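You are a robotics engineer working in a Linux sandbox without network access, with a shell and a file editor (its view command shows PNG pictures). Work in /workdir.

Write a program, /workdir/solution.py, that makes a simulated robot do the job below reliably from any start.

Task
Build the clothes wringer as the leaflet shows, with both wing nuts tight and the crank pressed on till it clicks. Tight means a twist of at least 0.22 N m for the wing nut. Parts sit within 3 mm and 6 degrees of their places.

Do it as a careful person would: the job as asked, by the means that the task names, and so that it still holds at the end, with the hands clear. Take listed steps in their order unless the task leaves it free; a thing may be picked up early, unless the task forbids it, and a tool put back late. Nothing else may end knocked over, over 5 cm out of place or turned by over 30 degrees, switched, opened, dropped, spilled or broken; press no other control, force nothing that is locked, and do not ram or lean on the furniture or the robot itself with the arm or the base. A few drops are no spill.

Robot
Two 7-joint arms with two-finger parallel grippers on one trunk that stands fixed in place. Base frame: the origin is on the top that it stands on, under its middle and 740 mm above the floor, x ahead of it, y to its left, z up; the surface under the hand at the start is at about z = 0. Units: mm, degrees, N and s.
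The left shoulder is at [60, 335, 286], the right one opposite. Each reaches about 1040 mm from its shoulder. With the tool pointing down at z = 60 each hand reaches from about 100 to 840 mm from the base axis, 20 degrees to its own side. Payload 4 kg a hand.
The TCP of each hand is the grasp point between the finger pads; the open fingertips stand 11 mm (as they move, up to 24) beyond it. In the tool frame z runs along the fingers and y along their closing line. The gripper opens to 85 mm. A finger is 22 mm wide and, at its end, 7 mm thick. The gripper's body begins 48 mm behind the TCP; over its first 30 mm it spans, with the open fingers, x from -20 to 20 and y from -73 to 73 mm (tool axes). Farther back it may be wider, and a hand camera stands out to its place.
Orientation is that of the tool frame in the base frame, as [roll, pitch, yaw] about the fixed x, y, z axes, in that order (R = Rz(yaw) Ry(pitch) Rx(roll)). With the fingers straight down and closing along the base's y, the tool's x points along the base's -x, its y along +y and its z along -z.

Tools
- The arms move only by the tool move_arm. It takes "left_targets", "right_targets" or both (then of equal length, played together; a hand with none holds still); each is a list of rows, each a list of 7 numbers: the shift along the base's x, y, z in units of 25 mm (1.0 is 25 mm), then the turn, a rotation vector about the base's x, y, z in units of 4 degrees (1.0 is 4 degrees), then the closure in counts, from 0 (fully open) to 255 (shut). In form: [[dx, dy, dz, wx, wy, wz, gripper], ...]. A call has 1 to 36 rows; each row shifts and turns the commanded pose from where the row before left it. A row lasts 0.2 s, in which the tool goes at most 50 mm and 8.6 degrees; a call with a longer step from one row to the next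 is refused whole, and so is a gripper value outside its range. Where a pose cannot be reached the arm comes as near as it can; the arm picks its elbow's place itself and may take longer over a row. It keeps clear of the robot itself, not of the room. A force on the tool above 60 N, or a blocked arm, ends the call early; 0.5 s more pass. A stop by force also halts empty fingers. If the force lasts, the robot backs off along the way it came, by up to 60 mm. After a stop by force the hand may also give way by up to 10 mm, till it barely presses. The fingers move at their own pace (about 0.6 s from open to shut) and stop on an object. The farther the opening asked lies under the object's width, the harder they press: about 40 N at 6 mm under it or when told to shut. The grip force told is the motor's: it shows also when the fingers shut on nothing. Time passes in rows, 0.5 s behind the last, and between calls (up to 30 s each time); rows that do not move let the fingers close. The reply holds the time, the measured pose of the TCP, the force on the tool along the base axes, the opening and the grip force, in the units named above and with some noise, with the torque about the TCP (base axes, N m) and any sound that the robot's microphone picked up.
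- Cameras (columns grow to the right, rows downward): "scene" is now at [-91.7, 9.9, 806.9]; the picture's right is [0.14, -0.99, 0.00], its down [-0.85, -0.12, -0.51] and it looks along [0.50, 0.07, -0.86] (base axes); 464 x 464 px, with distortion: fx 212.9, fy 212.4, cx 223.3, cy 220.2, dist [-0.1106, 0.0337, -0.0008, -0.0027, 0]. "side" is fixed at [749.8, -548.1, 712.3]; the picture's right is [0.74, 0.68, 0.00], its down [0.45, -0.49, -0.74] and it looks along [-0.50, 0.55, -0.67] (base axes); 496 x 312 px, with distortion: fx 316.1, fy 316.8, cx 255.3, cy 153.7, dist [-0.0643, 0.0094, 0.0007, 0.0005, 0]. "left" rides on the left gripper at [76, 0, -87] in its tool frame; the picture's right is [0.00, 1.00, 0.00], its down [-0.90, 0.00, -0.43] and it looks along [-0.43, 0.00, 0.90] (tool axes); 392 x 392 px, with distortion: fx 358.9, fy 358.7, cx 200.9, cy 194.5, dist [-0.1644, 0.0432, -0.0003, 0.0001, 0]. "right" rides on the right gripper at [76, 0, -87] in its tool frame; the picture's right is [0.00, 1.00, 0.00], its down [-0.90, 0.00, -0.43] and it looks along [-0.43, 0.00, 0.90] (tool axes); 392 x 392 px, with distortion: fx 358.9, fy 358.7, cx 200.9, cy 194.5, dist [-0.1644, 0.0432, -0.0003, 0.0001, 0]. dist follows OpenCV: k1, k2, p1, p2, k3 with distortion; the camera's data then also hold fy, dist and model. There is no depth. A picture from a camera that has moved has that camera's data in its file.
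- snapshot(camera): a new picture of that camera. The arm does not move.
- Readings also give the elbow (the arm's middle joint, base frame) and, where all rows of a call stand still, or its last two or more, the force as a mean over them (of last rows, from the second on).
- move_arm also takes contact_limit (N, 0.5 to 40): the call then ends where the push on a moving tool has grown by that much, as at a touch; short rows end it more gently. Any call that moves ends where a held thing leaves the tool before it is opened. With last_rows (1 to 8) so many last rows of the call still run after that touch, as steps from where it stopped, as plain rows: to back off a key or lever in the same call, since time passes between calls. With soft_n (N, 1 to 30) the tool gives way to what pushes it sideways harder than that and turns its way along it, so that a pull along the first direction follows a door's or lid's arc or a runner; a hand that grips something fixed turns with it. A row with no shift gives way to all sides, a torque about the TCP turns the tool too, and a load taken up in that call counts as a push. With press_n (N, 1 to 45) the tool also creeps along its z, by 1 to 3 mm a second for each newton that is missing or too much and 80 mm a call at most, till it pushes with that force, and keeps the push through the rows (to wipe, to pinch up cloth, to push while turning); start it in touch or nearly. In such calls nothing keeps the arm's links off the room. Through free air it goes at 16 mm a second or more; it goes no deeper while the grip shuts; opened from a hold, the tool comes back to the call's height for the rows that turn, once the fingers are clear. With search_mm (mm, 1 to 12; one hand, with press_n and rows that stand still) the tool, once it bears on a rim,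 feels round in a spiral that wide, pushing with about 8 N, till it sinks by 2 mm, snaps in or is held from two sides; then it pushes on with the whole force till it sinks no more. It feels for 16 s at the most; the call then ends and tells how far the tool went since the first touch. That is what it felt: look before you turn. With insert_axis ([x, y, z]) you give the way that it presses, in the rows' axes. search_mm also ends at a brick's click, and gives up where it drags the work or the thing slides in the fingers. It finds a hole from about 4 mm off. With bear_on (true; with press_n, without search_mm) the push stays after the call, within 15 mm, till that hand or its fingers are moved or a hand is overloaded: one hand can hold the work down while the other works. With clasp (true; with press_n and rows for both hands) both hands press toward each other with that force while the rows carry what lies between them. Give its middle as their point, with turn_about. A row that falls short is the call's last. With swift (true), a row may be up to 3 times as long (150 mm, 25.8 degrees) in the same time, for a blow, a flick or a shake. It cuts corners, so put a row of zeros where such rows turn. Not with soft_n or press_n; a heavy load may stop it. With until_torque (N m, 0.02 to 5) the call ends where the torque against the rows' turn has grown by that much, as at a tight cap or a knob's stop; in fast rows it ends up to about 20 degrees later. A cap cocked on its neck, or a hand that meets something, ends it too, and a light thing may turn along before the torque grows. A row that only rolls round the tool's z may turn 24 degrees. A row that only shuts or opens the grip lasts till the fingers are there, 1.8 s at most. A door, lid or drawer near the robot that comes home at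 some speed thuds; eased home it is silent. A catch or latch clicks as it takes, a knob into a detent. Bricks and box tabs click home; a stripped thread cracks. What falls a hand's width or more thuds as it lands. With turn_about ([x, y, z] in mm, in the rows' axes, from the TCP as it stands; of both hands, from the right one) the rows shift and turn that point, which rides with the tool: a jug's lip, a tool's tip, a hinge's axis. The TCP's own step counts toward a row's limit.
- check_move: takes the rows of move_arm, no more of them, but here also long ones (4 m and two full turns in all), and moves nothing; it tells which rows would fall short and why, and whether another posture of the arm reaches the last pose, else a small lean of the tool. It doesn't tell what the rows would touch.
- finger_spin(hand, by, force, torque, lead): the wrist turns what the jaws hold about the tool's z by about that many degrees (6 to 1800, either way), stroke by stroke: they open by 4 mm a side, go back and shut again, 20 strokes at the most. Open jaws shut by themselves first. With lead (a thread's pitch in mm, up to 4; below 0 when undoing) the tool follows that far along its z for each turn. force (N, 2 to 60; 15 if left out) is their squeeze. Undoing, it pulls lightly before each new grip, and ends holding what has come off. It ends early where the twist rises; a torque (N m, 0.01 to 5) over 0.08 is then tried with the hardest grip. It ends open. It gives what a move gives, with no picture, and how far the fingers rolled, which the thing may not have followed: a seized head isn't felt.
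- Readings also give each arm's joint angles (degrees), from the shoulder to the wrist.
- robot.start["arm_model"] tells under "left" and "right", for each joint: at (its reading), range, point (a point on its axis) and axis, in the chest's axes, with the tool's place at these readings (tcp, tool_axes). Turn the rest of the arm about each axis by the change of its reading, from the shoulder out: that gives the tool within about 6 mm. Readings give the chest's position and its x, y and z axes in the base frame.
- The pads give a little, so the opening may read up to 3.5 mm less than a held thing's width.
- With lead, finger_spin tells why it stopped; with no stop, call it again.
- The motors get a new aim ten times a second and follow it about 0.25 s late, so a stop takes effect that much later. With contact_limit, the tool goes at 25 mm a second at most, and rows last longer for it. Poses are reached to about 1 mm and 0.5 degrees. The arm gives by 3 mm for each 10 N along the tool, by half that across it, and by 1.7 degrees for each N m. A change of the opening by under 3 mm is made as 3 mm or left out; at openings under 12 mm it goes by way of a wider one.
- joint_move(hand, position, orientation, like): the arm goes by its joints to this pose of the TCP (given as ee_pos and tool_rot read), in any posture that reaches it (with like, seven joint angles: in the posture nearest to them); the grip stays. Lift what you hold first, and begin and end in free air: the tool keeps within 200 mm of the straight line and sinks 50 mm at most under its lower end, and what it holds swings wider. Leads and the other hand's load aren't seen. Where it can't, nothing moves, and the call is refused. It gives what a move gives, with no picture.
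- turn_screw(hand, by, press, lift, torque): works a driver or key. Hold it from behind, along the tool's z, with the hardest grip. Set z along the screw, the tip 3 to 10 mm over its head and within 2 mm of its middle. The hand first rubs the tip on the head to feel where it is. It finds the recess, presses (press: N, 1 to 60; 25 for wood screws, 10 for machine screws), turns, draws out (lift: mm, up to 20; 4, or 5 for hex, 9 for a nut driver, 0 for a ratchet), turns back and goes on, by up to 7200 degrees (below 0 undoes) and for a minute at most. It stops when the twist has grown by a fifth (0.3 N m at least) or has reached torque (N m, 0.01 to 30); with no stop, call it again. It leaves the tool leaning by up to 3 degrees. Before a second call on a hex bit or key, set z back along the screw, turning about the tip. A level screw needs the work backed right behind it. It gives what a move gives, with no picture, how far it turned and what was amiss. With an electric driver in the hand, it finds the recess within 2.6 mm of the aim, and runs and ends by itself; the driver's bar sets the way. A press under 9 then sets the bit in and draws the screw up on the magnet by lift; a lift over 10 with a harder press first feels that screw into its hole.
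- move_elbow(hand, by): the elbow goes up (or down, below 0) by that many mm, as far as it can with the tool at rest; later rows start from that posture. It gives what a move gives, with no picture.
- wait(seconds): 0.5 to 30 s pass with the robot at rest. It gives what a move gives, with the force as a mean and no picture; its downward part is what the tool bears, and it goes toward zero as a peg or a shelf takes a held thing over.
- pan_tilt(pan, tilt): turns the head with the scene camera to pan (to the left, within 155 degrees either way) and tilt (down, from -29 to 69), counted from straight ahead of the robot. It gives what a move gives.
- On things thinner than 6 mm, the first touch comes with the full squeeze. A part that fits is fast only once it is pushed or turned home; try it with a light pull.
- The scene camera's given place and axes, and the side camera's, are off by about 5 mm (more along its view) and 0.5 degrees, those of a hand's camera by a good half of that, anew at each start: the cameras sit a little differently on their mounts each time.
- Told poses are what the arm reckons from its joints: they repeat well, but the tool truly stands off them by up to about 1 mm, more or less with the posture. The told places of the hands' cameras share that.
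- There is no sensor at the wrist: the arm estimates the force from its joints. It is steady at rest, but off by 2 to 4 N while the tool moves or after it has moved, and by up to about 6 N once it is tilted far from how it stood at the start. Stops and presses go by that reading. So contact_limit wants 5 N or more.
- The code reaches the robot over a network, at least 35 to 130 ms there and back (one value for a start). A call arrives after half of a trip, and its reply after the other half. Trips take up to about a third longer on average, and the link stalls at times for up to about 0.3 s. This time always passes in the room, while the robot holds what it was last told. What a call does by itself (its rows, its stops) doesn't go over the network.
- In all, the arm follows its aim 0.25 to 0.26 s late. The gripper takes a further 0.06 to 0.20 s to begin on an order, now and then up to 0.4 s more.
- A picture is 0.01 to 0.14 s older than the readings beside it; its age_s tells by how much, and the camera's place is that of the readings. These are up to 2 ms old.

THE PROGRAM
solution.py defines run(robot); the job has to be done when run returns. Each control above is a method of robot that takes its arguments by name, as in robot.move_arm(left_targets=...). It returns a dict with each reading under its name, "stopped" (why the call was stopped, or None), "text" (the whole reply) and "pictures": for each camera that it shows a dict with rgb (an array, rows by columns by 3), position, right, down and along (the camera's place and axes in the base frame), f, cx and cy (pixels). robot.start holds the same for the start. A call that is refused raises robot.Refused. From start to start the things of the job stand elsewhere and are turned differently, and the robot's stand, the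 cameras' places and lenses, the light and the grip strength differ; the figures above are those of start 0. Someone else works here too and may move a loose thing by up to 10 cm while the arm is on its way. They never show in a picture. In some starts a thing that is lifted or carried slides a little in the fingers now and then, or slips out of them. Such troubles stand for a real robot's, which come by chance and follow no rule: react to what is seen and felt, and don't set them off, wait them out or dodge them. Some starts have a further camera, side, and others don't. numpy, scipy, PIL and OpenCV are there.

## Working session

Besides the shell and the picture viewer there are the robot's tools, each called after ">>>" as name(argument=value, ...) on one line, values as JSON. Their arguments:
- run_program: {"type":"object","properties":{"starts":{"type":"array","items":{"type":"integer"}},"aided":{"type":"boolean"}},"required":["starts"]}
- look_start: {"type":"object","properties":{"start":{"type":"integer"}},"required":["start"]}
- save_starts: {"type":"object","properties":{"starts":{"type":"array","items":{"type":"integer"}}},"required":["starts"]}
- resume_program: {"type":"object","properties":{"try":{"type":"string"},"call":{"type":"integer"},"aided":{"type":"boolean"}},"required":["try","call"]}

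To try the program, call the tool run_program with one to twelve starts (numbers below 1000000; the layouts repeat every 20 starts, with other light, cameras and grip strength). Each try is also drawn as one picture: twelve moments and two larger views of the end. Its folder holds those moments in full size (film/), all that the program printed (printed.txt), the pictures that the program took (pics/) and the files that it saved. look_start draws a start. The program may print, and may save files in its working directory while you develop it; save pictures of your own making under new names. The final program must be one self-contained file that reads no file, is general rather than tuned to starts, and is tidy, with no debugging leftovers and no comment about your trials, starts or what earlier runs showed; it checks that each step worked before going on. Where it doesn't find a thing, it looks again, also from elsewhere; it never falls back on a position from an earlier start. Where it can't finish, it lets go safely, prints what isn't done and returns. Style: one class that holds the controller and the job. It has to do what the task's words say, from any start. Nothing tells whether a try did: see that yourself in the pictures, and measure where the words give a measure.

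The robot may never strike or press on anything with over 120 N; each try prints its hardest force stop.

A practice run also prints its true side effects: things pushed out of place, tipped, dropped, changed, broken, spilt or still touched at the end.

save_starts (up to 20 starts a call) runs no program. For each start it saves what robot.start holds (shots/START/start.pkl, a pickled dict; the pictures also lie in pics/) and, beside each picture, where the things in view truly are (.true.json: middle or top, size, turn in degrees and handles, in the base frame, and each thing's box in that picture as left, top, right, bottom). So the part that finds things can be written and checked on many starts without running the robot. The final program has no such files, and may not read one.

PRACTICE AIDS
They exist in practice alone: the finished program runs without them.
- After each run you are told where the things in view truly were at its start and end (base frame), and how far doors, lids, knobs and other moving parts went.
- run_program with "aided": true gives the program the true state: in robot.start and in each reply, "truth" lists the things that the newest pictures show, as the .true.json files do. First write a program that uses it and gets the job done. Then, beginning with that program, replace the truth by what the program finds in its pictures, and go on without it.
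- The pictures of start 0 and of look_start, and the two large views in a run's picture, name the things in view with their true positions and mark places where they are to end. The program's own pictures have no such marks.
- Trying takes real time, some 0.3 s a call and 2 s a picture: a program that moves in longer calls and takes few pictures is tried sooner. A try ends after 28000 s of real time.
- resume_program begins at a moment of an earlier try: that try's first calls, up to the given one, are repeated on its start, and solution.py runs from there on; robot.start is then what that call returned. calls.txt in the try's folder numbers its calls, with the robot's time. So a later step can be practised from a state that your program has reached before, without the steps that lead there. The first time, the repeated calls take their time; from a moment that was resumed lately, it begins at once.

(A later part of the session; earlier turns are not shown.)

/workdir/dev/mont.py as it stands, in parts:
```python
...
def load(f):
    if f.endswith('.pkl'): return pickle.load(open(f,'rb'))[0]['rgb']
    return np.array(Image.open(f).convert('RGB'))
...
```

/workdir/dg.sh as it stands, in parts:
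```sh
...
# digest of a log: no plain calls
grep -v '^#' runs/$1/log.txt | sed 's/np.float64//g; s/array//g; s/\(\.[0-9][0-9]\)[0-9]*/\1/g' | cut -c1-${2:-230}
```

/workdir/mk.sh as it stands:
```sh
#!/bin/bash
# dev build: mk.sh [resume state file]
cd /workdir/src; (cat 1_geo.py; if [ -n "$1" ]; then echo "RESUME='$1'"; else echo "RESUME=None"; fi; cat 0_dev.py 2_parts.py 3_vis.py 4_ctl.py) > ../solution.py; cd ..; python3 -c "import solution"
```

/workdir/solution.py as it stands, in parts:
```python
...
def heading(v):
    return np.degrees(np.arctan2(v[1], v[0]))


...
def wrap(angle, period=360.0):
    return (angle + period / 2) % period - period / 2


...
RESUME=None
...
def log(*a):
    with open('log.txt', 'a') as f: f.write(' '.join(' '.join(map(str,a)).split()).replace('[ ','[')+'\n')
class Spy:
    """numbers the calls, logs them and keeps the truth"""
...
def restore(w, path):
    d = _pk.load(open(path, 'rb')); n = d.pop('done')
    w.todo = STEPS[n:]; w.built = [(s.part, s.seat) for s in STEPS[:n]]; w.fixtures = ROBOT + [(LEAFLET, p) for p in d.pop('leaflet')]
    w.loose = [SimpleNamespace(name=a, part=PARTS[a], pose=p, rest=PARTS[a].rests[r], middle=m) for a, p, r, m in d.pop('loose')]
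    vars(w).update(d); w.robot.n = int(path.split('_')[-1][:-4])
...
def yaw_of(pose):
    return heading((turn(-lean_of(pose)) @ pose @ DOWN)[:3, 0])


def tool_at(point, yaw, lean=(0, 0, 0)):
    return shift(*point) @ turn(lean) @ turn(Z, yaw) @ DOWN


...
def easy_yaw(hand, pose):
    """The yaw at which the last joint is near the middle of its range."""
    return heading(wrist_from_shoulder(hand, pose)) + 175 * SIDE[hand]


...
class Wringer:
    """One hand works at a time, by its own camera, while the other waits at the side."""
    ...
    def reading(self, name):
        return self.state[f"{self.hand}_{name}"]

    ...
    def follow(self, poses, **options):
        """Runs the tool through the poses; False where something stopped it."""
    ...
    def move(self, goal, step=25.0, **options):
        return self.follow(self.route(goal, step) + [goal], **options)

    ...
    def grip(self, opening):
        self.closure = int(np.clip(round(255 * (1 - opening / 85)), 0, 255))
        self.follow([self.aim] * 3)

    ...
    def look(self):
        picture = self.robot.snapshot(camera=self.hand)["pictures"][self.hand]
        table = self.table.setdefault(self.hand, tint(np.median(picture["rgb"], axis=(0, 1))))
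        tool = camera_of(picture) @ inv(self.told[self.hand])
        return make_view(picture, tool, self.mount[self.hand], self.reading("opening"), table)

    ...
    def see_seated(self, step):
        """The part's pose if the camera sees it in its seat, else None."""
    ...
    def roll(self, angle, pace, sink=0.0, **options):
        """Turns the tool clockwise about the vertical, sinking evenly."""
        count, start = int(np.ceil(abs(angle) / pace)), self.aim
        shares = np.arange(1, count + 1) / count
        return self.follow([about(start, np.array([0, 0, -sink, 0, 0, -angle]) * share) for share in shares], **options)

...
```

```bash
cd /workdir && ls runs/023_start9 | grep -v '^o[0-9]' | head -30; for s in 3 26; do echo "== $s"; awk '/KEEP nut on/{f=1} f' runs/023_start$s/log.txt | sed 's/np.float64//g; s/array//g; s/\(\.[0-9][0-9]\)[0-9]*/\1/g' | cut -c1-200 | awk '/TROUBLE/{c++} c<1' | grep -B6 -A16 -m1 'the torque grew\|left the tool' | cut -c1-190; done; cat src/exp3.py | sed -n 40,109p
```

```text
calls.txt
film
film.png
log.txt
pics
printed.txt
solution.py
state_128.pkl
state_182.pkl
state_215.pkl
state_251.pkl
state_284.pkl
state_324.pkl
state_356.pkl
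state_388.pkl
state_426.pkl
state_56.pkl
state_91.pkl
== 3
SEATED wing nut True [-0.62 0.8 0.15 -0.09 0.01 79.9 ] 0.7 0.79 TRUE [337.0, 137.0, 201.0] y-17.0 t0 d[0.28 2.22 -0.65]
#594 t1085/1218 3 r [339.5 139.5 260.3] [180. 0. 109.4] F [0.41 -1.11 0.8 ] T [-0.17 0.16 0.19] o 52.5 0.0 j [-14 67 8 79 45]
#595 t1086/1219 6 r [337.2 139.5 242.9] [-179.7 0.1 72.7] F [0.6 -1.3 1.6] T [-0.03 0.28 0.14] o 52.5 0.1 j [-5 69 3 76 11]
#596 t1089/1221 11 r {'contact_limit': 8} [338. 139.5 217.4] [179.8 0. 72.7] F [0.1 -0.3 1.3] T [-0.02 0.28 0.04] o 52.5 0.0 j [-5 72 4 72 11]
#597 t1091/1224 3 r [337.7 139.5 217.6] [179.9 0. 72.7] F [-0.15 -0.41 1.39] T [-0.02 0.25 -0.01] o 40.0 39.3 j [-5 72 4 72 11]
#598 t1092/1226 2 r [337.7 139.5 217.6] [179.9 0. 72.7] F [0.1 -0.9 3.5] T [-0.03 0.25 0.01] o 40.0 39.4 j [-5 72 4 72 11]
#599 t1095/1233 9 r {'until_torque': 0.35} [339.1 138. 217.7] [180. 0. -3.9] F [-0.6 -1.1 2.2] T [-0.01 -0.05 0.26] o 40.0 38.9 j [14 73 -9 72 -57] stopped in row 8 (right hand): the torque 
#600 t1096/1234 1 r [339.1 137.9 217.6] [-180. 0. -5.1] F [-0.7 -0.9 1.2] T [-0.16 -0.1 0.29] o 40.0 38.8 j [14 73 -9 72 -58]
#601 t1097/1237 2 r [339.1 137.9 217.6] [-180. 0. -5.1] F [-0.87 -0.91 1.04] T [-0.16 -0.09 0.31] o 40.0 38.9 j [14 73 -9 72 -58]
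#602 t1098/1238 1 r [339.1 137.9 217.6] [-180. 0. -6.6] F [-0.7 -1.5 1. ] T [-0.12 -0.01 0.31] o 40.0 38.9 j [15 73 -9 72 -59]
#603 t1099/1241 2 r [339.1 137.9 217.6] [-180. 0. -6.6] F [-0.82 -1.55 0.98] T [-0.1 -0.03 0.3 ] o 40.0 38.8 j [15 73 -9 72 -59]
#604 t1100/1242 1 r [339.1 137.9 217.6] [-180. 0. -8.] F [-0.8 -0.7 1. ] T [-0.22 0.02 0.34] o 40.0 39.1 j [15 73 -9 72 -60]
#605 t1100/1244 2 r [339.1 137.9 217.6] [-180. 0. -8.] F [-0.86 -0.69 1.01] T [-0.24 -0.02 0.35] o 40.0 39.3 j [15 73 -9 72 -60]
#606 t1101/1246 1 r [339.1 137.8 217.6] [-180. 0.1 -9.6] F [-1.5 -1.6 0.7] T [-0.04 -0.03 0.31] o 40.0 39.3 j [15 73 -9 72 -62]
#607 t1102/1249 2 r [339.1 137.8 217.6] [-180. 0.1 -9.7] F [-1.39 -1.61 0.68] T [-0.06 -0.01 0.3 ] o 40.0 38.8 j [15 73 -9 72 -62]
#608 t1103/1250 1 r [339.1 137.8 217.6] [-180. 0.1 -11.1] F [-1.5 -1.2 0.3] T [-0.09 -0.02 0.36] o 40.0 39.5 j [16 73 -10 72 -63]
#609 t1104/1253 2 r [339.1 137.8 217.6] [-180. 0.1 -11.1] F [-1.4 -1.26 0.34] T [-0.07 -0.02 0.32] o 40.0 38.7 j [16 73 -10 72 -63]
#610 t1105/1254 1 r [339. 137.7 217.6] [-180. 0.1 -12.6] F [-0.2 -0.3 -0.3] T [-0.18 0.16 0.33] o 40.0 38.5 j [16 73 -10 72 -64]
#611 t1106/1256 2 r [339. 137.7 217.6] [-180. 0.1 -12.6] F [-0.18 -0.3 -0.39] T [-0.19 0.17 0.32] o 40.0 39.3 j [16 73 -10 72 -64]
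#612 t1107/1259 2 r [339. 137.7 217.6] [-180. 0.1 -12.6] F [-0.14 -0.36 -0.41] T [-0.17 0.16 0.33] o 40.0 38.9 j [16 73 -10 72 -64]
#613 t1108/1261 2 r {'until_torque': 0.35} [339. 137.4 217.5] [179.9 0.1 -26. ] F [-2. -2.9 0.6] T [-0.19 -0.08 0.24] o 40.0 39.0 j [19 73 -12 72 -76]
#614 t1109/1263 2 r [339. 137.4 217.5] [179.9 0.1 -26. ] F [-2.04 -3.16 0.68] T [-0.18 -0.08 0.25] o 40.0 39.3 j [19 73 -12 72 -76]
#615 t1111/1265 3 r [339.1 137.9 217.4] [179.9 0.1 -26. ] F [-1.28 -1.45 -0.67] T [-0.1 0.02 0.19] o 52.5 0.1 j [19 73 -12 72 -76]
== 26
#842 t1535/1645 2 r [301.2 145.4 213.3] [179.8 0. -22.1] F [-1.32 2.01 0.26] T [0.04 0.16 -0.05] o 40.0 23.9 j [18 76 -10 70 -77]
#843 t1536/1647 3 r [301.7 144.4 213.5] [179.8 -0.1 -22. ] F [1.1 0.19 1.09] T [0.03 0.22 -0.01] o 52.8 0.0 j [18 76 -10 70 -77]
#844 t1538/1648 2 r [301.7 144.4 213.4] [179.8 -0.1 -22. ] F [1.91 -0.37 1.82] T [0.03 0.19 -0.01] o 52.8 0.0 j [18 76 -10 70 -77]
STROKE 2.42 -0.05 -0.04
#845 t1541/1651 15 r [302.5 144.3 213.6] [179.6 -0.1 158.3] F [1.6 -0.1 0.9] T [0.15 0.05 -0.21] o 52.8 0.1 j [-27 76 17 71 83]
#846 t1542/1653 3 r [302.6 144.6 213.5] [179.6 -0.1 158.3] F [1.56 0.5 0.53] T [0.18 -0.03 -0.18] o 40.0 23.9 j [-27 76 17 71 83]
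#847 t1548/1667 16 r {'until_torque': 0.35} [300.6 145.5 212.9] [179.7 0. -22. ] F [0.1 0.1 0.8] T [-0.07 -0.04 0.13] o 40.0 24.2 j [17 76 -10 71 -77] stopped in row 16 (right hand): the tor
#848 t1549/1669 1 r [300.6 145.5 212.9] [179.7 0. -23.4] F [0.4 0.6 0.6] T [-0.07 -0.09 0.07] o 40.0 24.4 j [17 76 -10 71 -78]
#849 t1550/1671 2 r [300.6 145.5 212.9] [179.7 0. -23.3] F [0.67 0.65 0.66] T [-0.08 -0.1 0.08] o 40.0 24.5 j [17 76 -10 71 -78]
#850 t1551/1673 1 r [300.6 145.6 212.9] [179.7 0. -24.8] F [0.9 0. 1. ] T [0. 0.06 0.03] o 40.0 24.0 j [18 76 -11 71 -80]
#851 t1552/1675 2 r [300.6 145.6 212.9] [179.7 0. -24.8] F [1.01 0.02 0.89] T [0. 0.07 0.02] o 40.0 24.3 j [18 76 -11 71 -80]
#852 t1552/1677 1 r [300.6 145.6 212.9] [179.7 0. -26.3] F [1.1 -0.8 0.2] T [0.14 0.01 0.11] o 40.0 23.9 j [18 76 -11 71 -81]
#853 t1554/1679 2 r [300.6 145.6 212.9] [179.7 0. -26.3] F [1.03 -0.74 0.15] T [0.13 0. 0.1 ] o 40.0 24.5 j [18 76 -11 71 -81]
#854 t1554/1681 1 r [300.6 145.6 212.9] [179.7 0. -27.9] F [2.1 -1. 1.1] T [0.23 0.14 0.08] o 40.0 24.0 j [18 76 -11 71 -82]
#855 t1555/1683 2 r [300.6 145.6 212.9] [179.7 0. -27.9] F [2.1 -0.95 1.06] T [0.22 0.12 0.08] o 40.0 24.6 j [18 76 -11 71 -82]
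#856 t1556/1685 1 r [300.6 145.6 212.9] [179.7 0. -29.4] F [2. -0.8 0.9] T [0.21 0.07 0. ] o 40.0 24.1 j [19 76 -11 71 -84]
#857 t1557/1687 2 r [300.6 145.6 212.9] [179.7 0. -29.4] F [1.95 -0.74 0.91] T [0.22 0.06 -0.01] o 40.0 24.2 j [19 76 -11 71 -84]
#858 t1558/1689 1 r [300.6 145.7 212.9] [179.7 0. -30.9] F [1.2 -0.4 1. ] T [0.22 -0.01 -0.01] o 40.0 24.1 j [19 76 -12 71 -85]
#859 t1559/1691 2 r [300.6 145.7 212.9] [179.7 0. -31. ] F [1.1 -0.52 1.15] T [0.2 -0.09 -0.04] o 40.0 24.2 j [19 76 -12 71 -85]
#860 t1560/1693 2 r [300.6 145.7 212.9] [179.7 0. -31. ] F [1.15 -0.57 1.08] T [0.21 -0.06 -0.04] o 40.0 24.4 j [19 76 -12 71 -85]
#861 t1561/1695 2 r [300.6 145.7 212.9] [179.7 0. -31. ] F [1.14 -0.6 1.08] T [0.21 -0.07 -0.04] o 40.0 24.0 j [19 76 -12 71 -85]
#862 t1562/1697 3 r [300.6 145.7 212.9] [179.7 0. -31. ] F [1.09 -0.67 1.04] T [0.21 -0.07 -0.05] o 52.8 0.0 j [19 76 -12 71 -85]
#863 t1564/1698 2 r [300.6 145.7 212.9] [179.7 0. -31. ] F [1.09 -0.67 1.02] T [0.2 -0.08 -0.04] o 52.8 0.0 j [19 76 -12 71 -85]

    def put(self, hand, name, held, hold, place, hover, depth):
        shape = SHAPES[name]
        goal = lambda z: shift(z=z) @ self.frame @ place @ inv(held)
        self.travel(hand, goal(hover))
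        view = self.look(hand)
        held = self.in_hand(view, shape, held)
        self.refine_frame(view, [(shape, view.tool @ held)])
        overlay(view, [(shape, view.tool @ held)] + self.assembly(), f'o{self.robot.n:03d}_hover')
        self.move(hand, goal(hover - 1)); self.move(hand, goal(hover - 2))
        self.move(hand, goal(depth + 12), 3, contact_limit=8) and self.move(hand, goal(depth), 1, contact_limit=6)
        log('rest at', six_of(inv(self.frame @ place) @ self.tool(hand) @ held))
        view = self.look(hand)
        overlay(view, [(shape, view.tool @ self.in_hand(view, shape, held))] + self.assembly(), f'o{self.robot.n:03d}_down')
        self.grip(hand, hold.width + 10)
        self.rise(hand, 240, 15)
        self.grip(hand, 85)
        view = self.look(hand)
        pose = self.refine(view, shape, self.frame @ place, [2, 2, 3, 2, 2, 2], self.assembly())
        overlay(view, [(shape, pose)] + self.assembly(), f'o{self.robot.n:03d}_done')
        log('seen at', six_of(inv(self.frame @ place) @ pose))
        for t in self.robot.truth:
            if t['name'] == name: log('TRUE', t, apply(inv(self.frame), t['centre']))
        self.built.append((name, place))

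    def job(self, name, holds, place, hover, depth):
        part = next(p for p in self.loose if p.name == name)
        turns = [np.eye(4)] if name == 'crank roller' else [np.eye(4), HALF_TURN]
        hand, hold, t, p, drop = self.plan(part, holds, [place @ t for t in turns], turns)
        other = 'left' if hand == 'right' else 'right'
        if abs(self.aim[other][1, 3]) < 450: self.park(other)
        held = self.pick(hand, name, part.pose @ t, hold)
        self.loose = [q for q in self.loose if q is not part]
        self.put(hand, name, held, hold, p, hover, depth + drop)
        keep(self, name)

def run(robot):
    robot = Spy(robot)
    w = Wringer.__new__(Wringer); w.robot = robot; w.state = robot.r.move_arm(left_targets=[[0]*7])
    restore(w, '/workdir/runs/017_start3/state_374.pkl'); robot.n += 1
    for h in SIDE: w.aim[h]=w.tool(h)
    w.grip('right',60); w.park('right')
    name='wringer crank'; shape=SHAPES[name]; hand='left'
    part=[p for p in w.loose if p.name==name][0]
    L=turn(X,-90*np.sign(part.pose[2,1]))
    hold=grasp((-4,0,-9),24,180,-25); hold.tool=L@hold.tool
    w.travel(hand,shift(z=90)@part.pose@hold.tool)
    view=w.look(hand); pose=w.refine(view,shape,part.pose,[3,3,2,5,3,3]); overlay(view,[(shape,pose)],'a')
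    w.move(hand,shift(z=35)@pose@hold.tool)
    view=w.look(hand); pose=w.refine(view,shape,pose,[3,3,1,5,3,3]); overlay(view,[(shape,pose)],'b'); log(pose)
    w.grip(hand,36); w.move(hand,pose@hold.tool,3,contact_limit=8)
    held=inv(w.tool(hand))@pose
    w.grip(hand,16); w.rise(hand,100,10)
    def inh(view,held):
        c=shift(z=12); f=fit(lambda n:[(view,view.camera,shape,view.tool@c@nudge(n)@inv(c)@held,())],[2,.5,2,2,3,2]); log('in hand',f); return c@nudge(f)@inv(c)@held
    view=w.look(hand); held=inh(view,held); overlay(view,[(shape,view.tool@held)],'c')
    place=shift(126.6,0,72)@inv(L)
    goal=lambda x,z=0: w.frame@shift(x,0,z)@place@inv(held)
    w.travel(hand,goal(35,25))
    view=w.look(hand); held=inh(view,held)
    roller=w.frame@shift(0,0,72)
    r=w.refine(view,SHAPES['crank roller'],roller,[1.5,1.5,1.5,.2,.2,.2],[w.assembly()[0],(shape,view.tool@held)])
    overlay(view,[(shape,view.tool@held),(SHAPES['crank roller'],r),w.assembly()[0]],'d')
    goal=lambda x,z=0: r@shift(126.6+x,0,z)@inv(L)@inv(held)
    w.move(hand,goal(27),10); w.move(hand,goal(25),10); keep(w,'before')
    view=w.look(hand); overlay(view,[(shape,view.tool@held),(SHAPES['crank roller'],r),w.assembly()[0]],'e')
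    for x in range(23,-14,-2):
        here=w.aim[hand]; w.move(hand,goal(x),1); w.aim[hand]=goal(x)
        log(x,six_of(inv(r)@w.tool(hand)@held@L)-[126.6,0,0,0,0,0],r[:3,:3].T@w.state['left_contact_force'])
    view=w.look(hand); overlay(view,[(shape,view.tool@held),(SHAPES['crank roller'],r),w.assembly()[0]],'f')
```

```bash
cd /workdir && for s in 3 26; do echo "== $s"; awk '/KEEP nut on/{f=1} f' runs/023_start$s/log.txt | sed 's/np.float64//g; s/array//g; s/\(\.[0-9][0-9]\)[0-9]*/\1/g' | awk '/TROUBLE/{c++} c<1' | grep STROKE | tr '\n' ';'; echo; awk '/KEEP nut on/{f=1} f' runs/023_start$s/log.txt | sed 's/np.float64//g; s/array//g; s/\(\.[0-9][0-9]\)[0-9]*/\1/g' | awk '/TROUBLE/{c++} c<1' | grep -B20 -A1 -m1 'left the tool' | sed 's/\[[^]]*\] \(\[[^]]*\]\) F/\1 F/; s/ j \[[^]]*\]//' | cut -c1-150; done; ls runs; cat runs/023_start9/printed.txt
```

```text
== 3
STROKE 7.81 0.25 0.07;STROKE 7.19 0.26 0.06;STROKE 6.56 0.16 0.01;STROKE 5.94 0.18 -0.08;STROKE 5.31 0.13 0.07;STROKE 4.69 0.08 0.02;STROKE 4.07 0.21 0.03;STROKE 3.44 0.23 0.09;STROKE 2.82 0.12 -0.04;STROKE 2.2 0.28 0.02;STROKE 1.57 0.16 0.0;STROKE 0.95 0.15 0.04;STROKE 0.61 0.38 0.09;STROKE 0.33 0.15 -0.03;
#704 t1296/1576 1 r [179.9 0. 67.2] F [-0.3 -3.1 0.8] T [0.4 0.22 0.47] o 40.0 39.2
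#705 t1296/1578 2 r [179.9 0. 67. ] F [-0.04 -2.76 0.48] T [0.18 -0.32 0.44] o 40.0 39.1
#706 t1297/1581 1 r [179.9 0. 65.8] F [1.4 -2.8 0.2] T [0.27 0.42 0.17] o 40.0 38.9
#707 t1298/1584 2 r [179.9 0. 65.6] F [0.59 -2.39 0.09] T [-0.01 -0.24 0.41] o 40.0 38.9
#708 t1299/1586 1 r [179.9 0. 64.3] F [0.9 -2. -0.2] T [0.27 0.46 0.46] o 40.0 39.3
#709 t1300/1589 2 r [179.9 0. 64. ] F [0.29 -1.6 -0.02] T [0.02 -0.05 0.56] o 40.0 39.5
#710 t1301/1591 1 r [179.9 0. 62.9] F [0. -1.6 -0.6] T [-0.01 -0.17 0.39] o 40.0 39.1
#711 t1302/1594 2 r [179.9 0. 62.6] F [-0.09 -1.96 -0.52] T [-0.04 -0.27 0.41] o 40.0 39.5
#712 t1303/1596 1 r [179.9 0. 61.5] F [0.1 -1.6 -0.2] T [0.26 0.35 0.66] o 40.0 39.0
#713 t1304/1599 2 r [180. 0. 61.2] F [0. -1.35 -0.3 ] T [-0.11 -0.25 0.29] o 40.0 39.6
#714 t1305/1602 2 r [179.9 0. 61.1] F [0. -1.44 -0.34] T [0.08 0.2 0.05] o 40.0 39.0
#715 t1306/1605 18 r {'until_torque': 0.35} [180. 0. 57.4] F [-1.6 -3. -0.3] T [0.15 -0.32 0.02] o 40.0 39.2 stopped in row 3 (right hand): the torque
#716 t1307/1607 1 r [180. 0. 57.1] F [-1.2 -3.4 -0.2] T [0.31 -0.2 0.79] o 40.0 38.6
#717 t1308/1610 2 r [180. 0. 56.6] F [-1.07 -3.64 -0.2 ] T [0.47 0.03 0.75] o 40.0 39.3
#718 t1309/1613 2 r [180. 0.1 56.5] F [-1.24 -3.65 -0.25] T [0.64 0.28 0.38] o 40.0 39.2
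#719 t1310/1615 3 r [180. 0.1 56.5] F [-1.51 -3.35 -0.35] T [0.35 -0.08 0.31] o 51.5 0.0
#720 t1311/1616 2 r [180. 0.1 56.5] F [-1.51 -3.3 -0.34] T [0.35 -0.07 0.29] o 51.5 0.2
STROKE 0.61 0.38 0.09
#721 t1312/1617 1 r [-180. 0.1 55.5] F [-2. -3.5 -0.2] T [0.36 -0.17 0.32] o 51.5 0.0
#722 t1314/1620 3 r [-180. 0.1 55.5] F [-1.87 -3.49 0.01] T [0.1 -0.48 0.33] o 40.0 39.5
#723 t1317/1628 17 r {'until_torque': 0.35} [180. 0. 6.7] F [1.3 -1.9 -0.1] T [0.11 0.24 0.23] o 28.5 0.1 stopped in row 11 (right hand): the held thi
#724 t1318/1628 1 r [-180. 0. 5.4] F [1. -2.6 0.9] T [0.21 0.17 0.22] o 32.3 0.1
== 26
STROKE 5.55 0.06 0.16;STROKE 4.92 -0.07 0.04;STROKE 4.3 -0.18 -0.12;STROKE 3.67 -0.05 0.03;STROKE 3.05 -0.13 -0.03;STROKE 2.42 -0.05 -0.04;STROKE 1.76 -0.04 0.0;STROKE 1.17 -0.12 0.01;STROKE 0.54 -0.01 0.0;STROKE -0.08 0.02 0.02;STROKE -0.7 0.06 0.01;STROKE -1.33 -0.05 -0.09;
002_start1
003_start0
004_start0
005_start2
006_start16
006_start3
007_start104
007_start12
007_start131
007_start25
007_start49
007_start77
008_start3
009_start3
010_start3
011_start3
012_start3
013_start3
014_start3
015_start3
016_start3
017_start3
018_start3
019_start3
020_start3
021_start3
022_start3
023_start12
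023_start26
023_start3
023_start9
wing nut: the fingers missed its wings
wing nut: the fingers missed its wings
wing nut: the fingers missed its wings
wing nut: the fingers missed its wings
wing nut: the fingers missed its wings
Not done: wing nut, wing nut, crank
```

```bash
cd /workdir && for r in 014 015 016 017 018 019; do echo "== $r $(wc -l < runs/${r}_start3/log.txt)"; done; tail -n 45 runs/017_start3/log.txt | cut -c1-230; cat src/exp4.py
```

```text
== 014 15
== 015 48
== 016 28
== 017 74
== 018 70
== 019 21
#354 t639/130 3 r [349.6 -53.3 217.1] [180. 0. -41.3] F [-0.51 -2.45 -1.7 ] T [0.08 -0.02 0.01] o 51.5 0.1 j [5 103 -2 60 -83]
#355 t642/132 15 r [349.4 -53.6 217.4] [180. -0.3 139.2] F [-1.1 -1.3 -0.1] T [-0.01 -0.13 0.12] o 51.5 0.1 j [-32 102 12 61 84]
#356 t644/136 3 r [349.5 -54. 217.3] [-179.9 -0.3 138.6] F [-0.86 -2.44 0.51] T [0.09 -0.05 0.08] o 40.0 39.0 j [-31 102 12 61 83]
#357 t650/150 16 r {'until_torque': 0.35} [349.4 -53.9 216.8] [-179.7 0.2 -41.3] F [1.6 -1.2 -1.2] T [0.01 0.37 0.15] o 40.0 39.1 j [5 103 -2 59 -83]
#358 t651/152 3 r [349.5 -53.8 216.9] [-179.8 0.2 -41.3] F [1.93 -0.78 -1.47] T [-0.14 0.42 0.13] o 51.5 0.1 j [5 103 -2 59 -83]
#359 t655/155 15 r [349.8 -54.3 217.3] [179.6 -0.1 138.8] F [0.6 -1.1 -2.3] T [0. 0.03 -0.03] o 51.5 0.1 j [-31 102 12 60 83]
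#360 t657/158 3 r [349.1 -53.4 217.6] [179.7 -0.1 138.7] F [0.04 -1.11 -1.35] T [-0.1 0.07 -0.03] o 40.0 39.8 j [-31 102 12 60 83]
#361 t661/167 15 r {'until_torque': 0.35} [349.5 -53.3 217.2] [179.9 -0.1 39.1] F [0.7 -0.4 -0.1] T [-0.15 0.04 0.25] o 40.0 39.2 j [-10 102 4 60 -8] stopped in row 10 (right hand): the torque grew by the amount asked; the command
#362 snap right
TRUE {'name': 'wing nut', 'centre': [349.0, -55.0, 194.0], 'size': [40.0, 18.0, 23.0], 'yaw': 127.0, 'tilt': 0, 'foot_top_z': [183.0, 206.0]}
==== KEEP stop 362
#363 t662/170 2 r [349.5 -53.3 217.2] [179.9 -0.1 37.3] F [1.6 -0.1 -0.4] T [-0.15 0.16 0.18] o 40.0 39.4 j [-10 102 4 60 -10]
slow 0.18 -142.70008726650693
#364 t663/173 2 r [349.5 -53.4 217.2] [179.9 -0.1 35.2] F [1.3 -0.9 -0.2] T [-0.07 0.17 0.16] o 40.0 39.8 j [-9 102 4 60 -12]
slow 0.16 -144.80008726650692
#365 t664/175 2 r [349.5 -53.4 217.2] [179.9 -0.1 33.4] F [1.5 -0.9 -0.1] T [-0.07 0.14 0.18] o 40.0 39.5 j [-9 102 3 60 -14]
slow 0.18 -146.60008726650693
#366 t665/177 2 r [349.5 -53.4 217.2] [179.9 -0.1 31.5] F [1.5 -1.4 0.1] T [0.03 0.14 0.18] o 40.0 39.0 j [-9 102 3 60 -15]
slow 0.18 -148.5000872665069
#367 t666/179 2 r [349.5 -53.4 217.2] [179.9 -0.1 29.3] F [0.3 -0.7 0.5] T [-0.11 0.07 0.22] o 40.0 39.4 j [-8 102 3 60 -17]
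slow 0.22 -150.7000872665069
#368 t667/181 2 r [349.6 -53.4 217.2] [179.9 -0.1 27.2] F [0.9 -1.5 0.4] T [0.02 0.18 0.2 ] o 40.0 39.4 j [-8 102 3 60 -19]
slow 0.2 -152.80008726650692
#369 t669/186 6 r {'until_torque': 0.35} [349.9 -53.9 216.9] [179.9 0. -41.2] F [0.3 -2. -1.1] T [0. 0.15 0.21] o 40.0 38.9 j [5 103 -2 60 -83]
#370 t670/187 3 r [350. -53.9 216.9] [179.9 0. -41.2] F [0.22 -1.83 -1.1 ] T [0.01 0.13 0.2 ] o 51.5 0.1 j [5 103 -2 60 -83]
#371 t674/190 15 r [350. -53.9 217.7] [-179.8 0. 139.1] F [0.8 -0.8 0.2] T [-0.08 0.11 0.12] o 51.5 0.0 j [-33 102 13 61 82]
#372 t676/193 3 r [349.5 -53.8 217.3] [-179.8 0. 139. ] F [0.41 -0.81 -0.47] T [-0.01 0.08 0.14] o 40.0 39.1 j [-33 102 13 61 82]
#373 t681/206 16 r {'until_torque': 0.35} [349.3 -53.7 216.9] [179.9 0. -23.9] F [1.5 -1.7 -1. ] T [0.3 0.23 -0.17] o 40.0 39.1 j [1 102 0 60 -67] stopped in row 16 (right hand): the torque grew by the amount asked; the commanded 
#374 snap right
TRUE {'name': 'wing nut', 'centre': [349.0, -55.0, 194.0], 'size': [40.0, 18.0, 23.0], 'yaw': -112.0, 'tilt': 0, 'foot_top_z': [182.0, 205.0]}
==== KEEP stop 374
#375 t682/209 2 r [349.2 -53.7 216.9] [-180. 0. -24.3] F [0.1 -3.5 0. ] T [0.31 0.14 0.37] o 40.0 39.1 j [1 103 0 60 -68]
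slow 0.37 155.70000000000002
#376 t683/212 2 r [349.1 -53.7 216.8] [180. 0. -26.3] F [0.3 -0.5 0.3] T [-0.42 0.37 0.6 ] o 40.0 39.4 j [1 103 0 59 -69]
slow 0.6 153.70000000000002
#377 t684/215 2 r [349.1 -53.6 216.8] [-179.9 0. -28.2] F [-0.1 -0.8 -0.7] T [-0.21 0.13 0.67] o 40.0 39.2 j [2 103 -1 59 -71]
slow 0.67 151.8
#378 t686/218 2 r [349. -53.6 216.8] [-179.9 0. -30.3] F [0.4 -1.8 -0.8] T [-0.04 0.05 0.7 ] o 40.0 38.5 j [2 103 -1 59 -73]
slow 0.7 149.7
#379 t686/221 2 r [348.8 -53.5 216.7] [-179.9 -0.1 -32.2] F [1.6 -1.3 -0.8] T [0.07 0.16 0.68] o 40.0 39.4 j [2 103 -1 59 -75]
slow 0.68 147.8000872665069
#380 t688/224 2 r [348.8 -53.3 216.7] [-179.8 -0.1 -34.3] F [1.4 -1.9 0.1] T [0.01 0.29 0.55] o 40.0 38.4 j [3 103 -1 59 -77]
slow 0.55 145.70017453314674
#381 snap right
TRUE {'name': 'wing nut', 'centre': [349.0, -55.0, 193.0], 'size': [40.0, 18.0, 23.0], 'yaw': -118.0, 'tilt': 0, 'foot_top_z': [182.0, 205.0]}

def run(robot):
    robot = Spy(robot)
    w = Wringer.__new__(Wringer); w.robot = robot; w.state = robot.r.move_arm(left_targets=[[0,0,0,0,0,0,207]])
    restore(w, '/workdir/runs/019_start3/state_414.pkl'); robot.n += 1
    hand='left'
    for h in SIDE: w.aim[h]=w.tool(h)
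    R=w.frame[:3,:3]
    def rep(tag): log(tag, apply(inv(w.frame),w.tool(hand)[:3,3]), R.T@w.state['left_contact_force'])
    def see(tag):
        v=w.look(hand); overlay(v,w.assembly()[:1],tag); log([(t['name'],t['centre'],t['yaw']) for t in robot.truth if 'crank' in t['name'] or 'frame' in t['name']])
    w.grip(hand,0); T0=w.tool(hand)
    for k in range(1,16):
        g=shift(*(R[:,0]*-3*k))@T0; w.follow(hand,[g,g,g]); w.aim[hand]=g; rep(k)
        if k%3==0: see(f'a{k:02d}')
        if norm(w.state['left_contact_force'])>46 or w.opening(hand)<20: break
```

```bash
cd /workdir && tail -n 5 runs/023_start9/calls.txt | cut -c1-400; sed -n 511,513p runs/023_start9/calls.txt | cut -c1-900; python3 - <<'E'
import pickle,glob
p=sorted(glob.glob('runs/004_start0/*.pkl'))[0]
pic,rep=pickle.load(open(p,'rb'))
print(rep.keys()); print(rep['text'])
E
```

```text
824 1391.7 s move_arm
825 1393.5 s move_arm
826 1397.7 s move_arm
827 1398.6 s move_elbow
828 1399.6 s move_arm
511 979.7 s move_arm
512 980.5 s move_arm
513 981.6 s move_arm
dict_keys(['stopped', 'text', 'taken', 'truth'])
taken
```

```bash
cd /workdir && cat > ex.sh <<'E'
#!/bin/bash
# experiment build: ex.sh state.pkl expN.py
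cd /workdir; ./mk.sh "$1"; cat src/$2 >> solution.py; python3 -c "import solution"
E
chmod +x ex.sh; cat > src/exp5.py <<'E'

def run(robot):
    global _W
    robot = Spy(robot)
    w = _W = Wringer.__new__(Wringer); w.robot = robot; restore(w, RESUME)
    w.state = robot.r.wait(seconds=0.5); robot.n += 1
    log(w.state['text'])
    step = w.todo[0]
    def tr():
        w.look(); log('TRUTH', [(t['centre'], t['yaw'], t['foot_top_z']) for t in robot.truth if t['name'] == 'wing nut' and t['centre'][2] > 150])
    nut = w.see_seated(step)
    stud = nut[:3, 3] * [1, 1, 0] + [0, 0, 211.5]
    e = easy_yaw(w.hand, tool_at(stud, 0))
    yaw = e + 10 + wrap(heading(nut[:3, 0]) - e - 10, 180)
    w.move(tool_at(stud + 40 * Z, yaw)); w.grip(52)
    w.move(tool_at(stud, yaw), 2.5, contact_limit=8)
    w.grip(22)
    w.roll(yaw - (e - 90), 8); tr()
    for k in range(16):
        w.grip(52); w.roll(-190, 12); w.grip(22)
        slow = k >= 10
        ok = w.roll(190, 3 if slow else 12, until_torque=0.35)
        if k % 3 == 0 or slow: tr()
        if not ok:
            log(w.state['text'])
            for i in range(4): w.roll(2, 2); w.follow([w.aim] * 2)
            if w.reading('torque')[2] > 0.5: break
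            w.roll(yaw_of(w.aim) - (e - 90) if abs(yaw_of(w.aim) - (e - 90)) < 200 else wrap(yaw_of(w.aim) - (e - 90) - 90) + 90, 3 if slow else 12)
    tr(); log('RAMP')
    for i in range(25):
        w.roll(2, 2); w.follow([w.aim] * 2)
        if i % 2: tr()
        if 'crack' in w.state['text'] or w.reading('torque')[2] > 3.5: break
    w.grip(52); w.follow([w.aim] * 2); tr()
E
./ex.sh /workdir/runs/023_start9/state_426.pkl exp5.py
```

```text
(no output)
```

>>> resume_program(try="023_start9", call=426, aided=true)

```text
start 9: the program ran to its end; ended at 1025 s after 151 calls; force stops 0; side effects: none; picture: runs/024_start9/film.png
truly, at the start (base frame, mm): wringer frame middle [319.0, -60.0, 101.0], turned -80.0 degrees; drip pan middle [280.0, 193.0, 15.0], turned 0.0 degrees; bearing block middle [187.0, -305.0, 15.0], turned -90.0 degrees; pressure block middle [320.0, -296.0, 18.0], turned 89.0 degrees; bearing block middle [249.0, -305.0, 15.0], turned -90.0 degrees; pressure block middle [391.0, -325.0, 18.0], turned -2.0 degrees; crank roller middle [280.0, 341.0, 24.0], turned -90.0 degrees; top roller middle [265.0, 271.0, 24.0], turned -90.0 degrees; leaf spring middle [280.0, -369.0, 13.0], turned 0.0 degrees; top bar middle [280.0, -451.0, 12.0], turned 0.0 degrees; wing nut middle [177.0, 60.0, 16.0], turned 0.0 degrees; wing nut middle [144.0, -47.0, 13.0], turned 177.0 degrees; wringer crank middle [178.0, -109.0, 17.0], turned 0.0 degrees; wringer leaflet middle [541.0, -304.0, 133.0], turned -91.0 degrees; wringer tray middle [280.0, -385.0, 7.0], turned -90.0 degrees
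truly, at the end (base frame, mm): wringer frame middle [319.0, -60.0, 101.0], turned -80.0 degrees; drip pan middle [319.0, -61.0, 26.0], turned 100.0 degrees; bearing block middle [335.0, -153.0, 56.0], turned 98.0 degrees; pressure block middle [335.0, -154.0, 132.0], turned 100.0 degrees; bearing block middle [303.0, 33.0, 56.0], turned -80.0 degrees; pressure block middle [303.0, 34.0, 132.0], turned -80.0 degrees; crank roller middle [317.0, -42.0, 73.0], turned 9.0 degrees; top roller middle [318.0, -62.0, 112.0], turned 10.0 degrees; leaf spring middle [318.0, -60.0, 154.0], turned 99.0 degrees; top bar middle [319.0, -61.0, 174.0], turned 100.0 degrees; wing nut middle [285.0, 31.0, 193.0], turned -97.0 degrees; wing nut middle [147.0, -47.0, 13.0], turned 177.0 degrees; wringer crank middle [178.0, -109.0, 17.0], turned 0.0 degrees; crank tray middle [177.0, -40.0, 8.0], turned -90.0 degrees; roller tray middle [280.0, 265.0, 7.0], turned -90.0 degrees; wringer leaflet middle [541.0, -304.0, 133.0], turned -91.0 degrees
```

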